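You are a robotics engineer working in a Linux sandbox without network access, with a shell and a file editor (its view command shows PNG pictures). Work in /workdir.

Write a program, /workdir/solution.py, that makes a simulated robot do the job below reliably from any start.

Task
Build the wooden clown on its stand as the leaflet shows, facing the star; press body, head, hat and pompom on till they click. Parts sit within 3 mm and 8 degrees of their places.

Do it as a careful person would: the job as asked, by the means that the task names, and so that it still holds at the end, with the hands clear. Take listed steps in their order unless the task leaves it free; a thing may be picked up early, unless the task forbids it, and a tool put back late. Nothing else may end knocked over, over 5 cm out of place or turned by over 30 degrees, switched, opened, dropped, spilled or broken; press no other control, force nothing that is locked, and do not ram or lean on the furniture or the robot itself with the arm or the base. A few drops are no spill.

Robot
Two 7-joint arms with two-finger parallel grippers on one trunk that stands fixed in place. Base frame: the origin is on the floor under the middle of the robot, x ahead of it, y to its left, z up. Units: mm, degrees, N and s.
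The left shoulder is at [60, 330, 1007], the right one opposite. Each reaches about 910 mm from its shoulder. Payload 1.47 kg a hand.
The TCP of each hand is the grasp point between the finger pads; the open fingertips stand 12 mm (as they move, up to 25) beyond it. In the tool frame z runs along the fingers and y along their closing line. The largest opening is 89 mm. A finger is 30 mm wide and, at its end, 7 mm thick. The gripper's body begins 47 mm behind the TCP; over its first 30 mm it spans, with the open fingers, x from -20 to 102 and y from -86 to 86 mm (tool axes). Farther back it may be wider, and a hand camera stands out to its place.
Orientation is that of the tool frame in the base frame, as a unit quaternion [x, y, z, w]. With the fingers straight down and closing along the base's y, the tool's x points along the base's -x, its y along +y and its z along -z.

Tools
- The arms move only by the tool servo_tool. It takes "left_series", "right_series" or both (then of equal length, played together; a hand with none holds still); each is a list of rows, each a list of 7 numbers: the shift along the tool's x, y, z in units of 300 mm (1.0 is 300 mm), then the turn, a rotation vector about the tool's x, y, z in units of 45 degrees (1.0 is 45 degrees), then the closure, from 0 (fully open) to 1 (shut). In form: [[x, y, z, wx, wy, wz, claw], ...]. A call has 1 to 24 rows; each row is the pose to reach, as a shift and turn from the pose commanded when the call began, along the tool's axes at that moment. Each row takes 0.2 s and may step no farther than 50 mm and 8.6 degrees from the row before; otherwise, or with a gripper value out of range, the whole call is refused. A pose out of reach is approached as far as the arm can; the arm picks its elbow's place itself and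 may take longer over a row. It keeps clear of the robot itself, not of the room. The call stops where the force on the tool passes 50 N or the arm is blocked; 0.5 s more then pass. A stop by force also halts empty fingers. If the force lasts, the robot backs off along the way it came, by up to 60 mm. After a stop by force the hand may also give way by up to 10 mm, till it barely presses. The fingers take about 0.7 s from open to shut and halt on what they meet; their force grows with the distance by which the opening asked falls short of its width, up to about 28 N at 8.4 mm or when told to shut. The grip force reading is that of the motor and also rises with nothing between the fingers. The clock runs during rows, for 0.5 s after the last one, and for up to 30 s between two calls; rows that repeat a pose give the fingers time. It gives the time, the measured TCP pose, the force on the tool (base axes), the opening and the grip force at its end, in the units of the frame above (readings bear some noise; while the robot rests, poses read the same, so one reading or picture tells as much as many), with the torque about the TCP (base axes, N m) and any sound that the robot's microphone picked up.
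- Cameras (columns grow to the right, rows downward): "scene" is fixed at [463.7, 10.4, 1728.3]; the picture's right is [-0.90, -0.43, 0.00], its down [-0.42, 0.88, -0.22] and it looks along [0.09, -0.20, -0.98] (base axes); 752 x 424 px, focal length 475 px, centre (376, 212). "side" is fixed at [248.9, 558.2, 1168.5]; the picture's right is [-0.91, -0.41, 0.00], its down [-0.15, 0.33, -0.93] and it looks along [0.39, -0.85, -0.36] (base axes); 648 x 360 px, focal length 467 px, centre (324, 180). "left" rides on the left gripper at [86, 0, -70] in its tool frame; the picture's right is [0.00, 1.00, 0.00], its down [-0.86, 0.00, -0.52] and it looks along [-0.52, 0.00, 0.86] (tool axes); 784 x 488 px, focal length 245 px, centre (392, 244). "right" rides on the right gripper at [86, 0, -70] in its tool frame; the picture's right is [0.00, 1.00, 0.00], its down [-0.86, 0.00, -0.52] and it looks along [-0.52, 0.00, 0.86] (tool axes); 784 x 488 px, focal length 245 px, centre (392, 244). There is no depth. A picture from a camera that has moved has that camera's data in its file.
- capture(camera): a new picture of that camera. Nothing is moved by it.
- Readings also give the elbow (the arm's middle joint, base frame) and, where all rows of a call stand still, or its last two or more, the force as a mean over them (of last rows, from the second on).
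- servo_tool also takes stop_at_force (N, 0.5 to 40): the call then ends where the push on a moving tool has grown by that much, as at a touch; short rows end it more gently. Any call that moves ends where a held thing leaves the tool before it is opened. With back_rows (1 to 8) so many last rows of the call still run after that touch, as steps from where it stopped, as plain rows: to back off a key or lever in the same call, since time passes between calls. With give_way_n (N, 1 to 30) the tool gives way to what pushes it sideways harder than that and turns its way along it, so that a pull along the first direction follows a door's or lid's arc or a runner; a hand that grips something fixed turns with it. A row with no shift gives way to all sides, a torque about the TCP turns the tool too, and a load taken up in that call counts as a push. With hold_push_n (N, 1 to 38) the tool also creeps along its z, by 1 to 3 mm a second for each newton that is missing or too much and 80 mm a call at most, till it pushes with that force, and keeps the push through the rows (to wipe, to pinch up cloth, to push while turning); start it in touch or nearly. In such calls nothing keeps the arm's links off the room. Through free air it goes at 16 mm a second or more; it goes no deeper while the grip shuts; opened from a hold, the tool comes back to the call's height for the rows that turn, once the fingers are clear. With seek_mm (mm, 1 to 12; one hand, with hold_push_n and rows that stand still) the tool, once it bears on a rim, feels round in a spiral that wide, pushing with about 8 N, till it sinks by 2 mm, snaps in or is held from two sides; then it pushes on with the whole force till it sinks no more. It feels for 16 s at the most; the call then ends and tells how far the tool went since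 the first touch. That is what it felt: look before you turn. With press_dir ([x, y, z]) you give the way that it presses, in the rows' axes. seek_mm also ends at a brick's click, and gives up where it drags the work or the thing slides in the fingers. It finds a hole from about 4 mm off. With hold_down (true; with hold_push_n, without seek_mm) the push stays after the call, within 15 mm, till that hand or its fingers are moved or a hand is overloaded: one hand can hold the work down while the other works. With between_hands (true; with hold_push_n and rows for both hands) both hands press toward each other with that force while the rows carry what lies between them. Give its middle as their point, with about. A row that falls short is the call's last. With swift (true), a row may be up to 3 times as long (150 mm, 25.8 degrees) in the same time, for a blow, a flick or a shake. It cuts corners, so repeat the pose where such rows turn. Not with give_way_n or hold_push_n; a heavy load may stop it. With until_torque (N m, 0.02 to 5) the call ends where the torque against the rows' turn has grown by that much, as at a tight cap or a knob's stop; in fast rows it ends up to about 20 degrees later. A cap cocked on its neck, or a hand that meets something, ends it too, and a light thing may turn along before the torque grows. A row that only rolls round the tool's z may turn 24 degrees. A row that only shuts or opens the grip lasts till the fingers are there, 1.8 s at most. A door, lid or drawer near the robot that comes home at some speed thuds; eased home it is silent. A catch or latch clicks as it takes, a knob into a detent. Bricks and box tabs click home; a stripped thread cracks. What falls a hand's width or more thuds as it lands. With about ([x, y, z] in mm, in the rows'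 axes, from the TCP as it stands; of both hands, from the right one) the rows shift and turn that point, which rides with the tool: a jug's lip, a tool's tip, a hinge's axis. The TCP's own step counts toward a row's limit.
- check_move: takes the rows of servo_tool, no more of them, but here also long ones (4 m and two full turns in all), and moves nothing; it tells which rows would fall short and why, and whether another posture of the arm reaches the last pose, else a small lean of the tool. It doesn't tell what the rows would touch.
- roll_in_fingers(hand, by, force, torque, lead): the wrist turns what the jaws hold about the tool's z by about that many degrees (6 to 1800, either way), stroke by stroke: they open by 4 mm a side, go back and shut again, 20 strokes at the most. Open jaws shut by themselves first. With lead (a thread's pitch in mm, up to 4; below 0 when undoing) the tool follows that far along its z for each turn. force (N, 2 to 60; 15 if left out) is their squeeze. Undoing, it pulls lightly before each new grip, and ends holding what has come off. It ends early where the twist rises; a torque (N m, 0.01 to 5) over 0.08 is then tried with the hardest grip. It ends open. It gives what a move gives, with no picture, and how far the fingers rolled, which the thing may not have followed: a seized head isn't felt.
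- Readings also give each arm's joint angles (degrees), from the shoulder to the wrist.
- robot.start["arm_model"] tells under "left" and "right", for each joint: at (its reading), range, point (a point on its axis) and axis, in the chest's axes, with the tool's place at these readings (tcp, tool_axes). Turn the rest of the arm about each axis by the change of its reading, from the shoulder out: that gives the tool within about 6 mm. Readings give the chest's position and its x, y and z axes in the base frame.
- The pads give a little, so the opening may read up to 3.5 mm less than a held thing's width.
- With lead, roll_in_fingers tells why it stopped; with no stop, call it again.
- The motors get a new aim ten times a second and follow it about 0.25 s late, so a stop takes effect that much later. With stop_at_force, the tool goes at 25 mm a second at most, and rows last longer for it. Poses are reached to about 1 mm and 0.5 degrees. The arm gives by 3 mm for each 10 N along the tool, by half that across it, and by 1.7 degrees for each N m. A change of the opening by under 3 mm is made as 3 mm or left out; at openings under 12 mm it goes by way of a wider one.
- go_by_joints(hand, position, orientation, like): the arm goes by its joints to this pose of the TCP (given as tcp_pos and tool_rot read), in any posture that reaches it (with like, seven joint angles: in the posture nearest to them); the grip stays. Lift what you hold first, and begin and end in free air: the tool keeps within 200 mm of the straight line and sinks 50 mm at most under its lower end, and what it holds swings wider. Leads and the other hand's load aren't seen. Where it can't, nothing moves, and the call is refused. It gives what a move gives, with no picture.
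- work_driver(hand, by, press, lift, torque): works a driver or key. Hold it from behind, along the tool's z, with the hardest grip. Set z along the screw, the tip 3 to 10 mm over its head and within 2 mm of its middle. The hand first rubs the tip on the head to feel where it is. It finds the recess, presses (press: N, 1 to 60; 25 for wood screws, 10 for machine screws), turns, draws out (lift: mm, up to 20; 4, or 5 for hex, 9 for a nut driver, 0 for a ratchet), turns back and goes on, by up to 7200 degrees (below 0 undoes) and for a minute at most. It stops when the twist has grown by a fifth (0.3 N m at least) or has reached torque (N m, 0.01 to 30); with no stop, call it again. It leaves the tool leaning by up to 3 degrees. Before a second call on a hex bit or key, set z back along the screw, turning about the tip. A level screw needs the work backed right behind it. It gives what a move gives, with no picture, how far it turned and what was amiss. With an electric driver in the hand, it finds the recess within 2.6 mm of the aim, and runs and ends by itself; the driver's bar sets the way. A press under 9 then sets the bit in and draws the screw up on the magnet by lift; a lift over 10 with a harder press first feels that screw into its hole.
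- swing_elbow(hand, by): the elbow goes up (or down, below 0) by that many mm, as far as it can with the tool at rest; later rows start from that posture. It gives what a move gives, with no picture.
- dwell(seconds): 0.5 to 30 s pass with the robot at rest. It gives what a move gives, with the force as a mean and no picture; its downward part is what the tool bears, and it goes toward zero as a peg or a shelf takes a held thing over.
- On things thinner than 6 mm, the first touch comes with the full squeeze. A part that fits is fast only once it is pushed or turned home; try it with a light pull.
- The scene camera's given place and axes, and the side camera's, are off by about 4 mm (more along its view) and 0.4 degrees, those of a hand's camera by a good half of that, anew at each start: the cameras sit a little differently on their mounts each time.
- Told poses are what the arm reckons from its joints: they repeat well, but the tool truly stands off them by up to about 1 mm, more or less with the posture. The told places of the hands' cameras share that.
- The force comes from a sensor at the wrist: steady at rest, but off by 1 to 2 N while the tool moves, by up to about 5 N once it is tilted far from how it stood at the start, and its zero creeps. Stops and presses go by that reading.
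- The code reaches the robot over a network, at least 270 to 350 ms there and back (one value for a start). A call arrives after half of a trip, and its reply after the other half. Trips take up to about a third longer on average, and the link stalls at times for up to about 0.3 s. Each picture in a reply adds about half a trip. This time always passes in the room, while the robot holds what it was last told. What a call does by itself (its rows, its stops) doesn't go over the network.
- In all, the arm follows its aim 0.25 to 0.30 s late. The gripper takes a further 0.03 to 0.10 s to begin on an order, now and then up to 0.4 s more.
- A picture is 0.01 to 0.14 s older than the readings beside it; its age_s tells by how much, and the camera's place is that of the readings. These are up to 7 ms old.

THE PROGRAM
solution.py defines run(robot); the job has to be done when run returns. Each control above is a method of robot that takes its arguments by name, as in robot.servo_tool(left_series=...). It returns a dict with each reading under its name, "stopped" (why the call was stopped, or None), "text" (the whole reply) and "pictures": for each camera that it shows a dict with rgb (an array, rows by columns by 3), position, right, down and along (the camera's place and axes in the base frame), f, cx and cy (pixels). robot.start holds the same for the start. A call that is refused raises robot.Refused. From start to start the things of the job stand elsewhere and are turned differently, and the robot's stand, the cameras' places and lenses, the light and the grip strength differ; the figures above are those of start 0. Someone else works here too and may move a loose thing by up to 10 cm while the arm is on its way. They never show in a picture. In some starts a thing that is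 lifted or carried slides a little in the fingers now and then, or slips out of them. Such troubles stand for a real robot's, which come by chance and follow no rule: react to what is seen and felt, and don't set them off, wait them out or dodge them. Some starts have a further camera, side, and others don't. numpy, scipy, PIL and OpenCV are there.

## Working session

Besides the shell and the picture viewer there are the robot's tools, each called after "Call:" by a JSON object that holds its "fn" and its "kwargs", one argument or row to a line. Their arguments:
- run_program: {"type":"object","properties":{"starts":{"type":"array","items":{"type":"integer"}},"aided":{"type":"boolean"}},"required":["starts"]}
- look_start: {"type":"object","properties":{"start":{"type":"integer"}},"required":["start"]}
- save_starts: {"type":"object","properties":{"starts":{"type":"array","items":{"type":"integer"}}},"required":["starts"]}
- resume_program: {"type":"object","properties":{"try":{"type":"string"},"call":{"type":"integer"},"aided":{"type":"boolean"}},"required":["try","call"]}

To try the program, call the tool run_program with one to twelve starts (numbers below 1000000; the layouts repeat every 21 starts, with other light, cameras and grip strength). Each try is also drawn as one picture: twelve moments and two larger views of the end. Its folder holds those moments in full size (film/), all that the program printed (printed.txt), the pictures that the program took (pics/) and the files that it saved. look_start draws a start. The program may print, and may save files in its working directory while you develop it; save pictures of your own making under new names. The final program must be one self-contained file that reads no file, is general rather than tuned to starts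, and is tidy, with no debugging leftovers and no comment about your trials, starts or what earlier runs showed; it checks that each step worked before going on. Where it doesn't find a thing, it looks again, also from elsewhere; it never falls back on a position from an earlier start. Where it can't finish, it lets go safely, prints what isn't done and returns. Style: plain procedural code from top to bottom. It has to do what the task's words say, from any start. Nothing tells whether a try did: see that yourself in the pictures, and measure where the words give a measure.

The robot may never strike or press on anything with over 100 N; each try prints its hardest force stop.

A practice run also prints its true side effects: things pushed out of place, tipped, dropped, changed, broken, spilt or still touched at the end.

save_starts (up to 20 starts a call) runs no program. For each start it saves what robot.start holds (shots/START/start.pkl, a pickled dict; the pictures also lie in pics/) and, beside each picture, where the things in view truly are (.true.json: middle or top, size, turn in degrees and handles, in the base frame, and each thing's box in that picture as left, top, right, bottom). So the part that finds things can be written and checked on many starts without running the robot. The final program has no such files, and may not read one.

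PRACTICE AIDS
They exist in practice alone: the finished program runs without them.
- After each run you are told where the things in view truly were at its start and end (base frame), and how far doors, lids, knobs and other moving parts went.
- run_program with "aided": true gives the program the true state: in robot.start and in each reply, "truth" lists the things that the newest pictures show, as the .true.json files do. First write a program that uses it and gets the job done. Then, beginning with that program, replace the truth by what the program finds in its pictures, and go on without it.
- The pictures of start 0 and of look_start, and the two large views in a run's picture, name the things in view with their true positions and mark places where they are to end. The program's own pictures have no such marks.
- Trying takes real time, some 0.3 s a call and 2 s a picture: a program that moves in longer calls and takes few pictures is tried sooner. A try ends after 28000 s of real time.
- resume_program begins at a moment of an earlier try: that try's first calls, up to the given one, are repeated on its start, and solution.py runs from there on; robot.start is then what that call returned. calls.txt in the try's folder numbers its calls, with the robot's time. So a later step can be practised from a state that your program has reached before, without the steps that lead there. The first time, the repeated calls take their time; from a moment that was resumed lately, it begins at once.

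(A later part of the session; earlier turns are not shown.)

```bash
cd /workdir && cat src/e_survey.py src/f_plan.py
```

```text
# ---------------------------------------------------------------- survey

SURVEY_VIEWS = {       # TCP, azimuth, tilt and roll: varied enough to calibrate the cameras
    'right': [((560, -340, 905), 0, 25, 0), ((620, -300, 905), 0, 8, -75), ((710, -330, 905), -5, 40, 0),
              ((620, -190, 905), 5, 68, 0), ((700, -120, 905), 18, 35, 0), ((580, -170, 905), 0, 8, 75)],
    'left': [((560, 190, 905), -5, 25, 0), ((620, 150, 905), -10, 8, -75), ((710, 160, 905), -10, 40, 0),
             ((610, 40, 905), -15, 68, 0), ((700, -10, 905), -25, 35, 0), ((570, 20, 905), -20, 8, 75)]}
PARKING = {'right': frame((400, -330, 1090), aim(5, 20)), 'left': frame((420, 380, 1080), aim(0, 20))}


def park(hand):
    """Takes an empty hand out of the way, after the other one if that hems it in; a load stays over the table."""
    arm, other = ARMS[hand], ARMS[OTHER[hand]]
    if arm['load'] is None and np.abs(arm['joints'] - arm['parked']).max() > 15:
        try:
            travel(hand, arm['parked'])
        except NoWay:
            aside = inverse(OTHER[hand], frame((560, other['pivots'][0][1], 950), other['pose'][:3, :3]), other['joints'])
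            travel(OTHER[hand], other['parked'] if other['load'] is None else aside[0][0])
            travel(hand, arm['parked'])


def measure_room(pictures):
    """Finds the table's front edge, the wall at its right and the foot of the leaflets."""
    xs, ys = np.arange(400, 920, 2.0), np.arange(-800, 300, 2.0)
    spots = np.stack(np.broadcast_arrays(xs[:, None], ys, ROOM['top']), -1)
    votes, views = 0, 1e-9
    for picture in pictures:
        index, seen = index_at(picture, spots)
        weight = seen / project(picture, spots)[1] ** 2
        votes, views = votes + weight * MODELS['colours'][index, TABLE], views + weight
    table = cv2.morphologyEx((votes / views > 0.5).astype(np.uint8), cv2.MORPH_OPEN, np.ones((7, 7)))
    count, labels, sizes, _ = cv2.connectedComponentsWithStats(table)
    table = labels == 1 + sizes[1:, cv2.CC_STAT_AREA].argmax() if count > 1 else table
    wide = np.flatnonzero(table.sum(0) > 50)
    if len(wide) < 120:
        return
    ends = xs[::-1][table[::-1].argmax(0)] * table.any(0)
    foot = np.percentile(ends[wide[50:]], 30)
    ROOM.update(wall=ys[wide[0]] - 2, front=np.median(xs[table[:, wide].argmax(0)]) - 8,
                leaflet=(ys, np.maximum(foot, cv2.erode(ends[None], np.ones((1, 21)))[0])))


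def measure_clutter(pictures):
    """Fills with points the space over the table that no picture shows to be empty or taken by a known thing."""
    cells = np.moveaxis(np.mgrid[ROOM['front'] + 15:850:4, ROOM['wall'] + 15:400:4, 4:120:4], 0, -1) + ROOM['top'] * UP
    empty, views = 0, 0
    for picture in pictures:
        known = ~uncovered(picture, bodies_in(picture, THINGS)[2:])
        plain = (MODELS['colours'][picture['index'], TABLE] > 0.5) | (cv2.dilate(np.uint8(known), np.ones((4, 4))) > 0)
        free, seen = index_at(dict(picture, index=plain), cells)
        eye = picture['pose'][:3, 3]
        behind = eye + (cells - eye) * ((eye[2] - ROOM['top']) / np.maximum(eye[2] - cells[..., 2:], 1))
        seen &= free | ((behind[..., 0] > ROOM['front'] + 12) & (room_gap(behind + 10 * UP) > 7))
        empty, views = empty + (free & seen), views + seen
    full = empty < 0.15 * views + 0.5 * (views < 6)
    full[..., 0] = ndimage.binary_opening(full[..., 0] & (views[..., 0] > 1), np.ones((2, 2)))
    for level in range(1, full.shape[2]):
        below = full[..., level - 1]
        full[..., level] &= below | ndimage.binary_dilation(below) & (views[..., level] > 2)
    ROOM['clutter'] = cells[full & ~ndimage.binary_erosion(full, border_value=1)]


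def vantages(hand, target, ideal, spread, apart, coming, count=700):
    """Free postures from which a hand's camera looks at a spot about along a direction; the eye's places; costs."""
    ways = unit(unit(ideal) + RNG.normal(0, 0.22 * spread, (count, 3)))
    sights = unit(np.c_[RNG.uniform(-0.35, 0.35, count), RNG.uniform(-0.45, 0.05, count), np.ones(count)])
    squared = from_vector(unit(np.cross(sights, UP)) * angle_between(sights, UP)[:, None])
    axes = aim(heading(ways), angle_between(ways, -UP), RNG.uniform(-180, 180, count)) @ squared
    eyes = target - ways * RNG.uniform(105, 150 + 50 * spread, (count, 1))
    poses = frame(eyes, axes) @ invert(CAMERA_MOUNT)
    joints, reached = inverse(hand, poses)
    heights = room_gap(apply(poses, hand_points(FULL_OPENING)[::25])).min(1)
    costs = (angle_between(ways, ideal) / 25 + length(target - eyes) / 50 + np.maximum(0, 55 - heights) / 30
             + np.abs(joints - ARMS[hand]['joints']).max(1) / 120 + 2 * strain(joints))
    for picture in apart:
        costs += np.maximum(0, 65 - angle_between(ways, target - picture['pose'][:3, 3])) / 12
    order, obstacles, free = np.argsort(costs), all_obstacles(), []
    order = order[(reached & (heights > 18))[order]]
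    while len(order) and len(free) < 25:
        batch, order = order[:40], order[40:]
        for posture in [None, *coming]:
            batch = batch[free_gaps(hand, joints[batch], obstacles, posture) > 18] if len(batch) else batch
        free += list(batch)
    return joints[free], eyes[free], costs[free]


def watch(hand, target, ideal, things, apart, coming=()):
    """Takes a picture that shows a spot and some things well, and not as other pictures do.

    The place stays free when the other arm takes some coming postures.
    """
    other = ARMS[OTHER[hand]]
    marks = [apply(thing['pose'], MODELS[thing['kind']]['points']) for thing in things] + [target[None]]
    marks = np.concatenate([points[np.argsort(length(points - target))[:200:10]] for points in marks])
    bodies = [(hand_pieces(other['opening']), other['pose'])] + [
        (MODELS[thing['kind']]['core'], thing['pose']) for thing in known_things(*things)
        if length(centre_of(thing) - target) < 150]
    found = [vantages(hand, target, ideal, spread, apart, coming) for spread in (1, 3)]
    joints, eyes, costs = map(np.concatenate, zip(*found))
    costs += [4 * (first_hits(eye, marks - eye, bodies)[0] < 0.97).mean() for eye in eyes]
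    for i in np.argsort(costs)[:8]:
        try:
            travel(hand, joints[i])
        except NoWay:
            continue
        log('watch', hand, 'cost %.1f of %d' % (costs[i], len(costs)), 'range %.0f slope %.0f' % (length(eyes[i] - target), angle_between(target - eyes[i], -UP)))  # DEV
        return snapshot(hand)
    raise NoWay('the %s hand finds no place to look from' % hand)


def sweep(hands):
    """Pictures of the whole table from high up."""
    pictures = []
    for hand in hands:
        park(OTHER[hand])
        for position, azimuth, tilt, roll in SURVEY_VIEWS[hand]:
            for rise in (0, 50, 100):
                pose = frame(np.maximum(position, (0, ROOM['wall'] + 175, 0)) + rise * UP, aim(azimuth, tilt, roll))
                joints, reached = inverse(hand, pose)
                if reached[0] and free_gaps(hand, joints, all_obstacles())[0] > 10:
                    travel(hand, joints[0])
                    pictures.append(snapshot(hand))
                    break
        park(hand)
    return pictures


def take_stock(pictures):
    """Looks for everything; what is not found for certain counts as lost."""
    for thorough in (False, True):
        for kind in SEARCH_ORDER:
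            if sum(thing['kind'] == kind for thing in THINGS) < SEARCH_ORDER.count(kind):
                thing = look_for(pictures, kind, THINGS, seeds=12 if thorough else 4)
                if thing and thing['score'] > SURE[kind] - 0.2 * thorough:
                    THINGS.append(thing)


def survey(start):
    """Looks the table over with both hands: calibrates their cameras, measures the room and finds the things."""
    ROOM.update(top=740.0, front=490.0, wall=-480.0, leaflet=([0], [845.0]),
                clutter=np.mgrid[490:850:25, -600:400:25, 860:861].reshape(3, -1).T)
    scene = picture_from(start['pictures']['scene'])
    develop(scene, table_colour([scene]))
    measure_room([scene])
    for hand in HANDS:
        ARMS[hand]['parked'] = inverse(hand, PARKING[hand])[0][0]
    park(HANDS[1])
    pictures = sweep(HANDS)
    study(pictures)


def study(pictures):
    for hand in HANDS:
        ARMS[hand]['table'] = table_colour([picture for picture in pictures if picture['hand'] == hand])
    for picture in pictures:
        develop(picture, ARMS[picture['hand']]['table'])
    fit(pictures, [], [], reaches=(16, 10, 6, 3, 2), calibrate=True)
    measure_room(pictures)
    take_stock(pictures)
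    marks = [thing for thing in THINGS if thing['kind'] in ('stand', 'bead', 'hat', 'shoe', 'body')]
    fit(pictures, marks, [leeway_at_rest(thing) for thing in marks], [thing for thing in THINGS if all(
        thing is not mark for mark in marks)], (3, 2, 2), calibrate=True)
    measure_clutter(pictures)
    for kind in SEARCH_ORDER[1:]:
        if sum(thing['kind'] == kind for thing in THINGS) < SEARCH_ORDER.count(kind):
            THINGS.append(dict(kind=kind, pose=None, lost=True, score=0))
    log('room', ROOM['front'], ROOM['wall'], ROOM['leaflet'][1].min(), 'clutter', len(ROOM['clutter']), 'found', len(known_things()), ' '.join('%s %.2f' % (t['kind'], t['score']) for t in THINGS))  # DEV
# ---------------------------------------------------------------- planning grips

TIP_SPOTS = ((0, 5.2), (0, 3.8), (11.2, 3.5), (-11.2, 3.5))    # on the pad: off its middle, and back from its tip
DEEP_SPOTS = ((0, 12), (0, 6), (8, 7), (-8, 7))
PINCHES = dict(     # where the pads meet a part, its width there, their closing line, and an axis that this may turn about
    shoe=[((0, 0, 6.5), 20.8, 0, None), ((0, -9.4, 5.2), 23.0, 0, None), ((0, -18.8, 5.2), 23.0, 0, None),
          ((0, -10, 5.2), 40.9, 1, None)],
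    frill=[((0, 0, 6.5), 25.8, 0, None)], bead=[((0, 0, 12), 25.6, 0, None)],
    body=[((0, 0, 18), 58.4, 0, None), ((0, 0, 18), 37.6, 1, None)],
    arm=[((3, 0, 8), 15.0, 1, 0), ((18, 0, 8), 14.2, 1, 0), ((28, 0, 8), 13.6, 1, 0),
         ((19.1, 0, 8), 53.8, 0, None)],
    ruff=[((0, 0, 6.5), 53.0, 0, None)], head=[((0, 0, 20), 46.4, 0, 2)], hair=[((0, 0, 6.5), 44.0, 0, None)],
    hat=[((0, 0, 6.5), 29.0, 0, None)], pompom=[((0, 0, 6.5), 17.0, 0, None)],
    balloon=[((0, 0, 101), 26.7, 0, None), ((0, 0, 64), 4.9, 0, None), ((0, 0, 45), 4.9, 0, None)])
PLAY = 8.0             # by so much the fingers open wider than a part, at least
BACK_OFF = 45.0        # from so far back along the fingers a hand comes in
HOVER = 14.0           # so high over its peg a part is lined up
LIFT = 35.0            # so high a part is raised before it is carried off
REGRIP_COST = 7.0


def grips_for(part, odd=False):
    """Ways to hold a part: the tool's poses in the part's frame, the widths held, and a cost for slight holds.

    Odd grips come from above in random ways, some of them askew, for a part that is hard to get at.
    """
    kind, up = part['kind'], part['pose'][2, :3]
    spots = np.array(DEEP_SPOTS if kind in ('bead', 'body', 'head', 'balloon') else TIP_SPOTS, float)
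    pitches = np.arange(0, 181 if kind in ROUND else 360, 15.0)
    found = []
    for middle, width, closing, axis in PINCHES[kind]:
        lines = np.eye(3)[[closing]]
        awkward = 2 * (kind == 'arm' and (closing == 0 or middle[0] < 10)) + 0.5 * (kind == 'shoe' and middle[1] < -9.5)
        if axis is not None:
            level = unit(np.cross(np.eye(3)[axis], up + 1e-3))
            lines = from_vector(np.arange(0, 180, 15.0)[:, None] * np.eye(3)[axis]) @ level
        down = np.eye(3)[2 if axis is None else axis] * -1
        axes = np.stack([np.cross(lines, down), lines, np.tile(down, (len(lines), 1))], -1)
        axes = (axes[:, None, None] @ turn('YZ', pitches[:, None], np.array([0, 180]))).reshape(-1, 3, 3)
        for askew in (0, 8, 25) if odd else (0,):
            tried = axes
            if odd:
                tried = np.repeat(axes[(axes[:, :, 2] @ up < -0.2) & (np.abs(axes[:, :, 1] @ up) < 0.2)], 5, 0)
                swings = RNG.uniform(-1, 1, (2, len(tried), 1))
                tried = from_vector(askew * swings[0] * up) @ tried @ from_vector(swings[1] * (0, 8, 0))
            held = frame(np.c_[-spots[:, 0], 0 * spots[:, 0], spots[:, 1] - fingertip(width)])
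            tools = (frame(middle, tried[:, None]) @ held).reshape(-1, 4, 4)
            slight = np.tile(4 / np.minimum(15 - np.abs(spots[:, 0]), spots[:, 1]), len(tried)) + askew / 12
            span = width + 8 * (askew > 10)
            fits = hand_gap(tools, span + 4, MODELS[kind]['points'][::2], 2) > 0.8
            found.append((tools[fits], np.full(fits.sum(), span), slight[fits] + awkward))
    return [np.concatenate(column) for column in zip(*found)]


def flip(kind):
    """Turns a two-sided ring over, in its own frame."""
    return frame(2 * MODELS[kind]['middle'][2] * UP, turn('X', 180))


def alike_poses(kind, pose):
    """All the poses in which a part fills the same place."""
    if kind not in ROUND:
        return pose[None]
    up = pose[2, :3]
    spins = frame(rotation=turn('Z', np.arange(0, 360, 15.0) + (heading(up) + 90 if abs(up[2]) < 0.9 else 0)))
    return pose @ (np.r_[spins, spins @ flip(kind)] if kind in TWO_SIDED and up[2] < 0.7 else spins)


def rate(hand, tools, widths, obstacles, rise, alone=False):
    """What it costs a hand to hold something at each tool pose, to back off and to rise; and its postures."""
    costs, postures = np.full(len(tools), np.inf), np.zeros((len(tools), 7))
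    wrists = backed(tools, 250)[:, :3, 3]
    near = np.flatnonzero((length(wrists - ARMS[hand]['pivots'][1]) < 740) & (room_gap(wrists) > 55))
    smear = np.concatenate([obstacles - drop * UP for drop in np.linspace(0, rise, int(rise / 5) + 2)])
    smear = np.concatenate([obstacles, smear[thin_out(smear, 3)]])
    smear = smear[smear[:, 2] > ROOM['top']]
    for width in np.unique(widths[near]):
        live = near[widths[near] == width]
        for opening in (width, width + PLAY):
            corners = np.concatenate([piece['corners'] for piece in hand_pieces(opening)])
            live = live[room_gap(apply(tools[live], corners[:16])).min(1) > 1]
            live = live[room_gap(apply(tools[live], corners[16:])).min(1) > 3]
        if not len(live):
            continue
        joints, reached = inverse(hand, tools[live])
        live, joints = live[reached], joints[reached]
        gaps = hand_gap(tools[live], width + PLAY, smear, 12)
        live, joints, gaps = live[gaps > 1], joints[gaps > 1], gaps[gaps > 1]
        if not len(live):
            continue
        fine = hand_gap(backed(tools[live], BACK_OFF / 2), width + PLAY, obstacles, 12) > 1
        effort, room = 0, 60
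        for poses in (tools[live], backed(tools[live], BACK_OFF), shifted(tools[live], rise * UP)):
            moved, reached = inverse(hand, poses, joints, 9)
            fine &= reached & (np.abs(moved - joints).max(1) < 40)
            effort = np.maximum(effort, strain(moved))
            room = np.minimum(room, arm_gaps(hand, moved, obstacles, None if alone else ARMS[OTHER[hand]]['parked']))
        sight = angle_between(tools[live, :3, :3] @ (-1, 0, 1), -UP)
        cost = (4 * effort + 3 * np.maximum(0, 1 - gaps / 8) ** 2 + 3 * np.maximum(0, 1 - room / 40) ** 2
                + 0.5 * (sight / 45) ** 2)
        costs[live], postures[live] = np.where(fine & (room > 8), cost, np.inf), joints
    return costs, postures


def rate_places(hand, places, grips, widths, obstacles, rise):
    """For rows of alike part poses and some grips: the least costs, with their part poses and postures."""
    tools = places[:, None] @ grips[None, :, None]
    costs, postures = rate(hand, tools.reshape(-1, 4, 4), np.broadcast_to(widths[:, None], tools.shape[:3]).ravel(),
                           obstacles, rise)
    costs = costs.reshape(tools.shape[:3])
    row, grip, best = np.arange(len(places))[:, None], np.arange(len(grips)), costs.argmin(2)
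    return costs.min(2), places[row, best], postures.reshape(costs.shape + (7,))[row, grip, best]


def holder_of(part):
    return next((hand for hand in HANDS if ARMS[hand]['load'] is part), None)


def obstacles_besides(part):
    return np.concatenate([points_of([thing for thing in standing_things() if thing is not part]), ROOM['clutter']])


def rate_seats(hand, part, seats, grips, widths):
    """Like rate_places, for the best of some seats.  A ring may be let go higher up its peg, at a cost."""
    kind, obstacles, entry = part['kind'], obstacles_besides(part), STEPS[part['kind']]['entry']
    costs, places, postures = np.full(len(grips), np.inf), np.zeros((len(grips), 4, 4)), np.zeros((len(grips), 7))
    highest = 22 if kind == 'shoe' else (entry - 7) * (kind in LOOSE)
    for drop in [drop for drop in (0, 6, 13, 22, 33) if drop <= highest]:
        toll = np.sqrt(drop / 4) * (1 if kind in ROUND else 2.5)
        open_ = np.flatnonzero(costs > toll + 1)
        rows = np.concatenate([alike_poses(kind, shifted(seat, drop * UP)) for seat in seats])[None]
        cost, place, posture = (column[0] for column in
                                rate_places(hand, rows, grips[open_], widths[open_], obstacles, entry - drop + HOVER))
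        better = cost + toll < costs[open_]
        chosen = open_[better]
        costs[chosen], places[chosen], postures[chosen] = cost[better] + toll, place[better], posture[better]
    return costs, places, postures


def free_spots(part, count):
    """Roomy spots on the table, within easy reach."""
    spots = np.mgrid[ROOM['front'] + 50:730:12, ROOM['wall'] + 110:170:12].reshape(2, -1).T
    taken = obstacles_besides(part)
    room = length(spots[:, None] - taken[thin_out(taken * [1, 1, 0], 6), :2]).min(1) - MODELS[part['kind']]['radius']
    worth = np.where(room > 8, np.minimum(room, 50) - length(spots - (580, -90)) / 12, -np.inf)
    found = []
    while len(found) < count and np.isfinite(worth.max()):
        found.append(np.r_[spots[worth.argmax()], 0])
        worth[length(spots - found[-1][:2]) < 90] = -np.inf
    return found


def resting_places(part):
    """Rows of alike poses in which a part may be set down, and what each costs."""
    kind = part['kind']
    rests, others = [np.eye(3)] * (kind not in ('arm', 'balloon')), MODELS[kind]['rests']
    while len(others) and len(rests) < 4:
        close = angle_between(others[:, None, 2], others[:, 2]) < 25
        common = close.sum(1).argmax()
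        if all(angle_between(others[common, 2], rest[2]) > 40 for rest in rests) and not (
                kind in ROUND and any(abs(others[common, 2, 2] - rest[2, 2]) < 0.3 for rest in rests)):
            rests.append(others[common])
        others = others[~close[common]]
    rows, costs = [], []
    for spot in free_spots(part, 3):
        for rest in rests:
            flat = abs(rest[2, 2]) > 0.95
            for yaw in [0] if flat and kind in ROUND else range(0, 360, 30):
                rows.append(alike_poses(kind, set_on_table(kind, turn('Z', yaw) @ rest, spot)))
                costs.append(0.0 if flat else 2.0)
    widest = max(map(len, rows), default=1)
    return np.array([np.resize(row, (widest, 4, 4)) for row in rows]).reshape(-1, widest, 4, 4), np.array(costs)


def rate_meetings(grips, widths):
    """For each pair of grips what it costs that both hands hold the part at once."""
    gaps = np.full((len(grips), len(grips)), -1.0)
    apart = angle_between(grips[:, None, :3, 2], grips[:, :3, 2])
    for width in np.unique(widths):
        for i in np.flatnonzero(widths == width):
            others = np.flatnonzero(apart[i] > 80)
            points = hand_points(width + PLAY)
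            points = apply(grips[i], points[(points[:, 2] > -12) | (np.arange(len(points)) % 4 == 0)])
            for other in np.unique(widths[others]):
                same = others[widths[others] == other]
                gaps[i, same] = hand_gap(grips[same], other + PLAY, points, 10)
    gaps = np.minimum(gaps, gaps.T)
    return np.where(gaps > 2.5, 4 * np.maximum(0, 1 - gaps / 9) ** 2 + ((apart - 150) / 60) ** 2, np.inf)


def first_holds(part):
    """Grips, their widths, their costs as later grips, and for each hand their rating as the first grip."""
    grips, widths, slight = grips_for(part)
    hand = holder_of(part)
    if hand:
        grips, widths = np.r_[[invert(ARMS[hand]['grip'])], grips], np.r_[ARMS[hand]['width'], widths]
        costs = np.r_[0, np.full(len(slight), np.inf)]
        return grips, widths, np.r_[np.inf, slight], {hand: [costs], OTHER[hand]: [costs + np.inf]}
    lying, obstacles, plain = alike_poses(part['kind'], part['pose'])[None], obstacles_besides(part), len(grips)
    for odd in (False, True):
        if odd:
            grips, widths, slight = map(np.concatenate, zip((grips, widths, slight), grips_for(part, odd)))
        picks = {hand: [column[0] for column in rate_places(hand, lying, grips, widths, obstacles, LIFT)]
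                 for hand in HANDS}
        for hand in HANDS:
            picks[hand][0] += slight + part.get('misses', 0) * RNG.random(len(grips))
        if min(picks[hand][0].min() for hand in HANDS) < 4.5 or part['kind'] in ROUND:
            break
    slight[plain:] = np.inf
    return grips, widths, slight, picks


def plan_moves(part, seats):
    """The cheapest way that takes a part to a seat, by way of other grips if need be, up to where it is let go.

    A move names an action ('pick', 'pass', 'set down' or 'mount'), the hand, the grip with its
    width and, except for passing, the part's pose and the arm's posture.
    """
    grips, widths, slight, picks = first_holds(part)
    index = np.flatnonzero(np.isfinite(np.minimum(*[picks[hand][0] for hand in HANDS])))
    if not len(index):
        raise Setback('no hand can grip the %s where it is' % part['kind'])
    for regrip in (False, True):
        if regrip:
            spare = RNG.permutation(np.flatnonzero(np.isfinite(slight)))[:900]
            ranks = [picks[hand][0] for hand in HANDS] + [np.full(len(grips), np.inf) for hand in HANDS]
            for hand, rank in zip(HANDS, ranks[2:]):
                rank[spare] = rate_seats(hand, part, seats, grips[spare], widths[spare])[0] + slight[spare]
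            best = [np.argsort(rank + 1.5 * RNG.random(len(rank)))[:min(50, np.isfinite(rank).sum())] for rank in ranks]
            index = np.unique(np.concatenate(best + [spare[:50]]))
        mounts = {hand: rate_seats(hand, part, seats, grips[index], widths[index]) for hand in HANDS}
        ways = {hand: mounts[hand][0][None] for hand in HANDS}
        if regrip:
            places, tolls = resting_places(part)
            rests = {hand: rate_places(hand, places, grips[index], widths[index], obstacles_besides(part), LIFT)
                     for hand in HANDS}
            meetings = rate_meetings(grips[index], widths[index])
            for _ in range(3):
                onward = {hand: ways[hand].min(0) + slight[index] + REGRIP_COST for hand in HANDS}
                from_rest = tolls + np.minimum(*[(rests[hand][0] + onward[hand]).min(1) for hand in HANDS])
                ways = {hand: np.r_[mounts[hand][0][None], meetings.T + onward[OTHER[hand]][:, None],
                                    rests[hand][0] + from_rest[:, None]] for hand in HANDS}
        totals = np.array([picks[hand][0][index] + ways[hand].min(0) for hand in HANDS])
        if totals.min() < REGRIP_COST + 3 * (not holder_of(part)):
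            break
    if not np.isfinite(totals.min()):
        raise Setback('no way is found to bring the %s to its place' % part['kind'])
    hand, i = HANDS[totals.min(1).argmin()], totals.min(0).argmin()
    log('plan', part['kind'], hand, 'total %.1f' % totals.min(), 'first %.1f' % picks[hand][0][index[i]], 'grips', len(grips), len(index))  # DEV
    moves = [] if holder_of(part) else [move_of('pick', hand, grips, widths, picks[hand], index[i])]
    while 0 < ways[hand][:, i].argmin() <= len(index):
        hand, i = OTHER[hand], ways[hand][:, i].argmin() - 1
        moves.append(dict(action='pass', hand=hand, grip=grips[index[i]], width=widths[index[i]]))
    row = ways[hand][:, i].argmin() - 1 - len(index)
    action, rated = ('mount', mounts[hand]) if row < 0 else ('set down', [column[row] for column in rests[hand]])
    return moves + [move_of(action, hand, grips[index], widths[index], rated, i)]


def move_of(action, hand, grips, widths, rated, i):
    return dict(action=action, hand=hand, grip=grips[i], width=widths[i], place=rated[1][i], posture=rated[2][i])


def plan_touch(part, grips, widths, slight, goal):
    """The best of some grips for taking a placed part where it is, and moving it a little to a goal."""
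    lying, obstacles = alike_poses(part['kind'], part['pose'])[None], obstacles_besides(part)
    change, choices = goal @ invert(part['pose']), []
    for hand in HANDS:
        rated = [column[0] for column in rate_places(hand, lying, grips, widths, obstacles, 0)]
        costs = rated[0] + slight + part.get('misses', 0) * RNG.random(len(grips))
        live = np.flatnonzero(np.isfinite(costs))
        costs[live] += rate(hand, change @ rated[1][live] @ grips[live], widths[live], obstacles, 0)[0]
        choices.append((costs.min(), move_of('pick', hand, grips, widths, rated, costs.argmin())))
    cost, move = min(choices, key=lambda choice: choice[0])
    log('plan touch', part['kind'], move['hand'], 'cost %.1f' % cost, 'tilt %.0f' % angle_between((move['place'] @ move['grip'])[:3, 2], -UP))  # DEV
    if not np.isfinite(cost):
        raise Setback('no hand gets at the %s in its place' % part['kind'])
    return move


def pressing_grips(kind):
    """Grips of the peg on top of a part in which the lowest edges of the fingertips bear on the part."""
    height, width = CLICKING[kind]
    azimuths, tilts, rolls = np.array(np.meshgrid(np.arange(0, 1 if kind in ROUND else 360, 15.0),
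                                                  np.arange(10, 51, 10.0), (0.0, 180.0))).reshape(3, -1)
    corners = np.c_[np.where(rolls == 0, -14, 14), 0 * rolls, 0 * rolls + fingertip(width)]
    grips = frame((height + 1.2) * UP, aim(azimuths, tilts, rolls)) @ frame(-corners)
    return grips, np.full(len(grips), width), tilts / 15
```

```bash
cd /workdir && sed -n 1,330p src/g_hands.py
```

```text
# ---------------------------------------------------------------- keeping track of things

STAND_LEEWAY = (np.eye(3), (2, 2, 0.3), (0.05, 0.05, 2))
CARRIER_LEEWAY = (np.eye(3), (1.5, 1.5, 1), (0.7, 0.7, 2))
PLACED_LEEWAY = (np.eye(3), (1, 1, 1.5), (2, 2, 8))
PLAIN = ('stand', 'shoe', 'body', 'head', 'arm', 'balloon')     # these show a sharp outline from all sides


def the(kind):
    return next(thing for thing in THINGS if thing['kind'] == kind)


def placed_things():
    return [thing for thing in THINGS if 'seat' in thing]


def is_missing(thing):
    """Whether the last fit showed that a thing is not where it was thought to be."""
    least = 0.55 if thing['kind'] == 'stand' else 0.42 if thing['kind'] in PLAIN else 0.3
    return thing['shown'] >= 25 and thing['support'] < least


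def misfit(kind, pose, place):
    """How far a part is off a place: sideways, upward, tilted, and turned about the upright."""
    off = invert(place) @ pose
    if kind in TWO_SIDED and off[2, 2] < 0:
        off = off @ flip(kind)
    return length(off[:2, 3]), off[2, 3], angle_between(off[:3, 2], UP), 0.0 if kind in ROUND else heading(off[:3, 0])


def aligned(kind, place, pose):
    """A place, turned as a round part already is."""
    if kind not in ROUND:
        return place
    place = place @ flip(kind) if kind in TWO_SIDED and pose[2, 2] < 0 else place
    return place @ frame(rotation=turn('Z', to_vector(place[:3, :3].T @ pose[:3, :3])[2]))


def place_of(kind, seat):
    """Where a seat is now: on what carries it, and turned as the stand has it."""
    stand, carrier = the('stand'), the(STEPS[kind]['carrier'])
    place = stand['pose'] @ seat
    if carrier is not stand:
        place[:3, 3] = (carrier['pose'] @ invert(carrier['seat']) @ seat)[:3, 3]
    return place


def views_of(spot, slopes, things=()):
    """Close pictures of a spot from several sides, each at its own angle from straight down."""
    pictures = []
    for hand in sorted(HANDS, key=lambda hand: length(spot - ARMS[hand]['pivots'][0])):
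        if ARMS[hand]['load'] is None and len(pictures) < len(slopes):
            park(OTHER[hand])
            for i, slope in list(enumerate(slopes))[len(pictures):]:
                azimuth = heading(spot - ARMS[hand]['pivots'][0]) + (-45, 45, 0)[i % 3]
                try:
                    pictures.append(watch(hand, spot, aim(azimuth, slope)[:, 2], things, pictures))
                except NoWay:
                    break
    return pictures


def check_presence(thing, picture):
    """Fits a thing to a new picture, if it is about where it was; else it counts as lost."""
    former = dict(thing)
    axes, shifts, turns = leeway_at_rest(thing)
    leeway = (axes, np.minimum(shifts, (4, 4, 0.4)), np.minimum(turns, (1.5, 1.5, 6)))
    fit([picture], [thing], [leeway], known_things(thing), anchor=picture['hand'])
    moved = length(centre_of(thing) - centre_of(former))
    log('still there?', thing['kind'], 'support %.2f of %d moved' % (thing['support'], thing['shown']), centre_of(thing) - centre_of(former), to_vector(thing['pose'][:3, :3] @ former['pose'][:3, :3].T), truth_error(thing))  # DEV
    if is_missing(thing) or moved > 8:
        thing.update(pose=former['pose'], lost='seat' not in thing, looked=False)
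        raise Setback('the %s is not where it was' % thing['kind'])
    if thing['kind'] == 'stand':
        move_stand(former['pose'])


def move_stand(former, but=()):
    """Carries the placed parts along with the stand."""
    for thing in placed_things():
        if all(thing is not other for other in but):
            thing['pose'] = the('stand')['pose'] @ invert(former) @ thing['pose']


def inspect(part):
    """Looks closely at how a loose part lies."""
    kind = part['kind']
    pictures = views_of(centre_of(part), (62, 62, 62) if kind == 'shoe' else (55, 55), [part])
    part['looked'] = True
    if pictures:
        around = known_things(part)
        rival = look_for(pictures, kind, around, centre_of(part), 25, anywhere=True)
        best = refine(pictures, dict(part), around)
        if rival and rival['score'] > best['score'] + 0.05 * (kind not in LYING):
            best = rival
        if kind in LYING:
            best = best_spin(pictures, best, around, MODELS[kind]['rests'])
        best = settle(pictures, best, around)
        part.update(pose=best['pose'], score=best['score'], lost=best['score'] < SURE[kind] - 0.3)
        log('inspected', kind, 'score %.2f' % best['score'], truth_error(part))  # DEV


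def search(thing, pictures, near, reach):
    """Looks for a lost thing in some pictures, and closer at a doubtful find; tells whether it is found."""
    kind, former = thing['kind'], thing['pose']
    around = [other for other in known_things(thing) if kind != 'stand' or 'seat' not in other]
    finds = []
    for anywhere in (False, True)[:1 + (kind != 'stand')]:
        finds += filter(None, [look_for(pictures, kind, around, near, reach, anywhere, 10)])
        if finds and finds[0]['score'] > SURE[kind] and not thing.get('fallen'):
            break
    finds.sort(key=lambda find: -find['score'] - 0.05 * (find['pose'][2, 2] > 0.999))
    for i, find in enumerate(finds):
        fresh = i == 0 or length(centre_of(find) - centre_of(finds[0])) > 25
        if SURE[kind] - 0.55 < find['score'] < SURE[kind] and kind != 'stand' and fresh:
            THINGS.append(find)
            try:
                inspect(find)
            finally:
                THINGS.pop()
        if fresh and find['score'] > SURE[kind] - (0.3 if kind == 'stand' else 0.2):
            log('found again', kind, centre_of(find), 'score %.2f' % find['score'], truth_error(find))  # DEV
            thing.update(pose=find['pose'], score=find['score'], lost=False, looked=find.get('looked', False))
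            if 'seat' in thing and misfit(kind, thing['pose'], place_of(kind, thing['seat']))[0] > 4:
                del thing['seat']
            if kind == 'stand' and former is not None:
                move_stand(former)
            return True
    return False


def find_again(thing):
    """Looks for a lost thing: near where it was, keeping above wherever it may be now, then all over the table."""
    clutter = ROOM['clutter']
    try:
        if thing['pose'] is not None:
            spot = centre_of(thing) * [1, 1, 0] + (ROOM['top'] + 10) * UP
            tall = points_of([thing] + placed_things() * (thing['kind'] == 'stand'))[:, 2].max()
            lid = spot + np.mgrid[-130:131:13, -130:131:13, 0:1].reshape(3, -1).T
            lid[:, 2] = ROOM['top'] + 45 if thing.get('fallen') else tall
            ROOM['clutter'] = np.r_[clutter, lid[length(lid[:, :2] - spot[:2]) < 135]]
            pictures = views_of(spot * [1, 1, 0] + (lid[0, 2] + 30) * UP, (25, 25, 10))
            ROOM['clutter'] = clutter
            if search(thing, pictures, spot, 190):
                return
        for hand in HANDS:
            put_away(hand)
        if not search(thing, sweep(HANDS), np.zeros(3), np.inf):
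            thing.update(lost='seat' not in thing, searches=thing.get('searches', 0) + 1)
            raise Setback('the %s is nowhere to be seen' % thing['kind'])
    finally:
        if not thing['lost']:
            clutter = clutter[distance_to(MODELS[thing['kind']]['core'], apply(invert(thing['pose']), clutter)) > 12]
        ROOM['clutter'] = clutter


def hold_leeway(hand, snug=True):
    """How far a held part may be off: snugly as it was gripped, or after sliding along the pads."""
    return (ARMS[hand]['pose'][:3, :3], *(((1.2, 0.5, 1.0), (1.2, 1.2, 1.2)) if snug else ((3, 0.5, 3), (4, 8, 4))))


def slid_pose(hand, pictures):
    """Of the poses to which a held part may have slid or rolled, the one that best agrees with the pictures."""
    arm, count = ARMS[hand], 400
    kind, grips = arm['load']['kind'], arm['grip'][None]
    pads, spine = frame((fingertip(arm['opening']) - 6) * UP), frame(8 * UP)
    for scale in (1, 0.6, 0.3, 0.15):
        steps = RNG.normal(0, scale, (count, 7)) * (4, 0.3, 4, 4, 18, 4, 30 * (kind == 'arm'))
        grips = (pads @ frame(steps[:, :3], from_vector(steps[:, 3:6])) @ invert(pads) @ grips[np.arange(count) % len(grips)]
                 @ spine @ frame(rotation=turn('X', steps[:, 6])) @ invert(spine))
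        grips = grips[np.argsort(-likeness(pictures, kind, arm['pose'] @ grips))[:10]]
    return arm['pose'] @ grips[0]


def measure_hold(hand, pictures):
    """Finds how a part sits in a hand, and tells whether it has slid much.  One picture only shows a clear slide."""
    arm = ARMS[hand]
    part, around = arm['load'], known_things(arm['load'])
    kind = part['kind']
    best = snug = refine(pictures, dict(part), around, (4, 3, 2, 2), hand, hold_leeway(hand))
    margin = (0.03 if kind in PLAIN else 0.1) * (1 + (len(pictures) == 1))
    for pose in [part['pose']] + ([slid_pose(hand, pictures)] if snug['support'] < 0.7 or kind == 'arm' else []):
        rival = refine(pictures, dict(part, pose=pose), around, (8, 6, 4, 3, 2), hand, hold_leeway(hand, False))
        log('  rival score %.2f support %.2f against %.2f %.2f' % (rival['score'], rival['support'], best['score'], best['support']), truth_error(rival))  # DEV
        if rival['support'] > max(best['support'] + margin, 0.5) and rival['score'] > best['score']:
            best = rival
    side, height, tilt, spin = misfit(kind, best['pose'], part['pose'])
    slid = length(centre_of(best) - centre_of(part)) > 4 or max(tilt, abs(spin)) > 11
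    change = invert(arm['pose']) @ best['pose'] @ invert(arm['grip'])  # DEV
    log('hold', kind, len(pictures), 'support %.2f of %d score %.2f' % (best['support'], best['shown'], best['score']), 'shift', (centre_of(best) - centre_of(part)) @ arm['pose'][:3, :3], 'turn', to_vector(change[:3, :3]), truth_error(best), 'LOOSE' * (best is not snug), 'SLID' * int(slid))  # DEV
    if is_missing(best):
        carry_loads(take_readings(LINK['robot'].dwell(seconds=1.5)))
        if abs(arm['opening'] - arm['width']) > 4 or len(pictures) > 1 and best['support'] < 0.25:
            put_away(hand)
            raise Setback('the %s is not seen in the %s hand' % (kind, hand))
    elif best is not snug or len(pictures) > 1:
        arm['grip'], part['pose'] = invert(arm['pose']) @ best['pose'], best['pose']
        return slid
    return False


def check_hold(hand, pictures):
    if measure_hold(hand, pictures):
        raise Setback('the %s has slid in the fingers' % ARMS[hand]['load']['kind'])


def measure_seat(part, seat, pictures, hand):
    """Fits a part with the stand and with what carries it; gives its seat in the base frame, as a hand reckons."""
    stand, carrier = the('stand'), the(STEPS[part['kind']]['carrier'])
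    things = [part, stand] + [carrier] * (carrier is not stand)
    leeways = [hold_leeway(hand) if holder_of(part) else PLACED_LEEWAY, STAND_LEEWAY, CARRIER_LEEWAY]
    formers = [thing['pose'] for thing in things]
    fit(pictures, things, leeways[:len(things)], known_things(*things), (6, 4, 3, 2, 2), hand)
    log('  fitted', ' '.join('%s %.2f/%d %s' % (t['kind'], t['support'], t['shown'], truth_error(t)) for t in things), 'spread', part.get('spread', np.zeros(6)).round(1))  # DEV
    if is_missing(carrier):
        for thing, pose in zip(things, formers):
            thing['pose'] = pose
        stand['lost'] = True
        raise Setback('the stand is not where it was')
    move_stand(formers[1], things)
    if holder_of(part):
        ARMS[hand]['grip'] = invert(ARMS[hand]['pose']) @ part['pose']
    return place_of(part['kind'], seat)


def hanging_pose(kind, place, pictures):
    """Of the poses in which a part may hang on its peg, the one that best agrees with the pictures."""
    count, entry = 500, STEPS[kind]['entry']
    steps = np.c_[RNG.uniform(0, entry, count), RNG.normal(0, 3, (count, 2)), RNG.uniform(-180, 180, count)]
    steps[::2, 0] = 0
    for scale in (1, 0.4, 0):
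        poses = place @ frame(np.clip(steps[:, :1], 0, entry + 2) * UP, turn('XYZ', *steps[:, 1:].T))
        order = np.argsort(-likeness(pictures, kind, poses))
        steps = steps[order[np.arange(count) % 10]] + RNG.normal(0, scale, (count, 4)) * (3, 3, 3, 8)
    return poses[order[0]]


def judge_seat(part, pictures):
    """Notes as a placed part's fault what the pictures show to be wrong with it; more lenient after each correction."""
    kind, hand, around = part['kind'], pictures[0]['hand'], known_things(part)
    part['pose'] = place_of(kind, part['seat'])
    place = measure_seat(part, part['seat'], pictures, hand)
    if part['support'] < 0.75:
        rival = dict(kind=kind, pose=hanging_pose(kind, place, pictures))
        refine(pictures, rival, around, (4, 3, 2, 2), hand, (np.eye(3), (1, 1, 2), (4, 4, 8)))
        log('  hanging support %.2f against %.2f' % (rival['support'], part['support']), truth_error(rival))  # DEV
        if rival['support'] > max(part['support'] + 0.1, 0.5):
            part.update(pose=rival['pose'], support=rival['support'])
    side, height, tilt, spin = misfit(kind, part['pose'], place)
    leniency = min(part.get('corrections', 0), 3)
    if is_missing(part) or side > 4 or tilt > 25:
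        part['fault'] = 'is off its peg'
    elif kind in CLICKING and not part['clicked']:
        part['fault'] = 'has not clicked'
    elif height > 2.1 + 0.3 * leniency or abs(spin) > 3.5 + 1.3 * leniency:
        part['fault'] = 'sits askew'
    else:
        part['fault'] = None
    log('SEAT', kind, 'side %.1f height %.1f tilt %.1f spin %.1f' % (side, height, tilt, spin), part['fault'], 'TRUE', true_seat(part))  # DEV
    return place


# ---------------------------------------------------------------- handling

def go_to(hand, pose, posture):
    joints, reached = inverse(hand, pose, posture, 14)
    if not reached[0]:
        raise Setback('the %s arm does not reach' % hand)
    travel(hand, joints[0])


def feel_to(hand, goal, force=6.0, stride=5.0):
    """Moves the tool straight to a pose, or till it touches, and leaves no push; tells how far it stays short."""
    arm = ARMS[hand]
    free = arm['force']
    for _ in range(4):
        before = arm['pose'][:3, 3]
        stopped = glide(hand, [goal], stride, stop_at_force=force)['stopped']
        short = (goal - arm['pose'])[:3, 3]
        if not stopped or length(arm['pose'][:3, 3] - before) < 1.5:
            break
    if not stopped and length(short) > 1.2 and (free - arm['force']) @ unit(short) > 1.5:
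        glide(hand, [shifted(arm['pose'], -0.8 * short)])
    return length(short)


def press(hand):
    """Pushes straight down, harder and harder, until a click is heard or the hand slides; then eases off."""
    arm, clicks = ARMS[hand], LINK['clicks']
    start, free, asked = arm['pose'][:3, 3], arm['force'], np.zeros(3)
    for _ in range(24):
        step = -2.2 * UP + 0.3 * (arm['force'] - free) * [1, 1, 0]
        if glide(hand, [shifted(arm['pose'], step)], rest=1)['stopped']:
            return
        asked += step
        if LINK['clicks'] > clicks or start[2] - arm['pose'][2, 3] > 5.5 or (arm['force'] - free)[2] > 43:
            break
    log('pressed', 'F', arm['force'] - free, 'moved', arm['pose'][:3, 3] - start, 'asked', asked, 'CLICK' * (LINK['clicks'] > clicks))  # DEV
    glide(hand, [shifted(arm['pose'], 0.92 * (arm['pose'][:3, 3] - start - asked))], 6)


def roomy_opening(tool, width, obstacles):
    """The widest useful opening that leaves the fingers as much room as a narrow one."""
    openings = [min(width + extra, FULL_OPENING) for extra in (PLAY, 14, 22)]
    gaps = [min(hand_gap(np.array([tool, backed(tool, 20)]), opening, obstacles, 5).min(),
                room_gap(apply(tool, hand_points(opening))).min() + 3) for opening in openings]
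    return [opening for opening, gap in zip(openings, gaps) if gap >= min(gaps[0], 4)][-1]


def reach_for(part, move):
    """Brings the open hand before a part and looks; gives the tool's pose for the grip."""
    hand, former = move['hand'], move['place']
    tool, part['pose'] = former @ move['grip'], former
    park(OTHER[hand])
    go_to_open(hand, tool, move['posture'], roomy_opening(tool, move['width'], obstacles_besides(part)))
    check_presence(part, snapshot(hand))
    change = part['pose'] @ invert(former)
    pads = backed(tool, 5 - fingertip(move['width']))[:3, 3]
    swing = turn('Z', 0 if part['kind'] in ROUND else to_vector(change[:3, :3])[2])
    return frame(apply(change, pads[None])[0] * [1, 1, 0] + pads * UP, swing) @ shifted(tool, -pads)


def go_to_open(hand, tool, posture, opening):
    """Brings a hand with some opening to where it comes in from; it travels with the narrower opening."""
    if opening < ARMS[hand]['opening']:
        set_opening(hand, opening)
    go_to(hand, backed(tool, BACK_OFF), posture)
    if opening > ARMS[hand]['opening'] + 1:
        set_opening(hand, opening)
```

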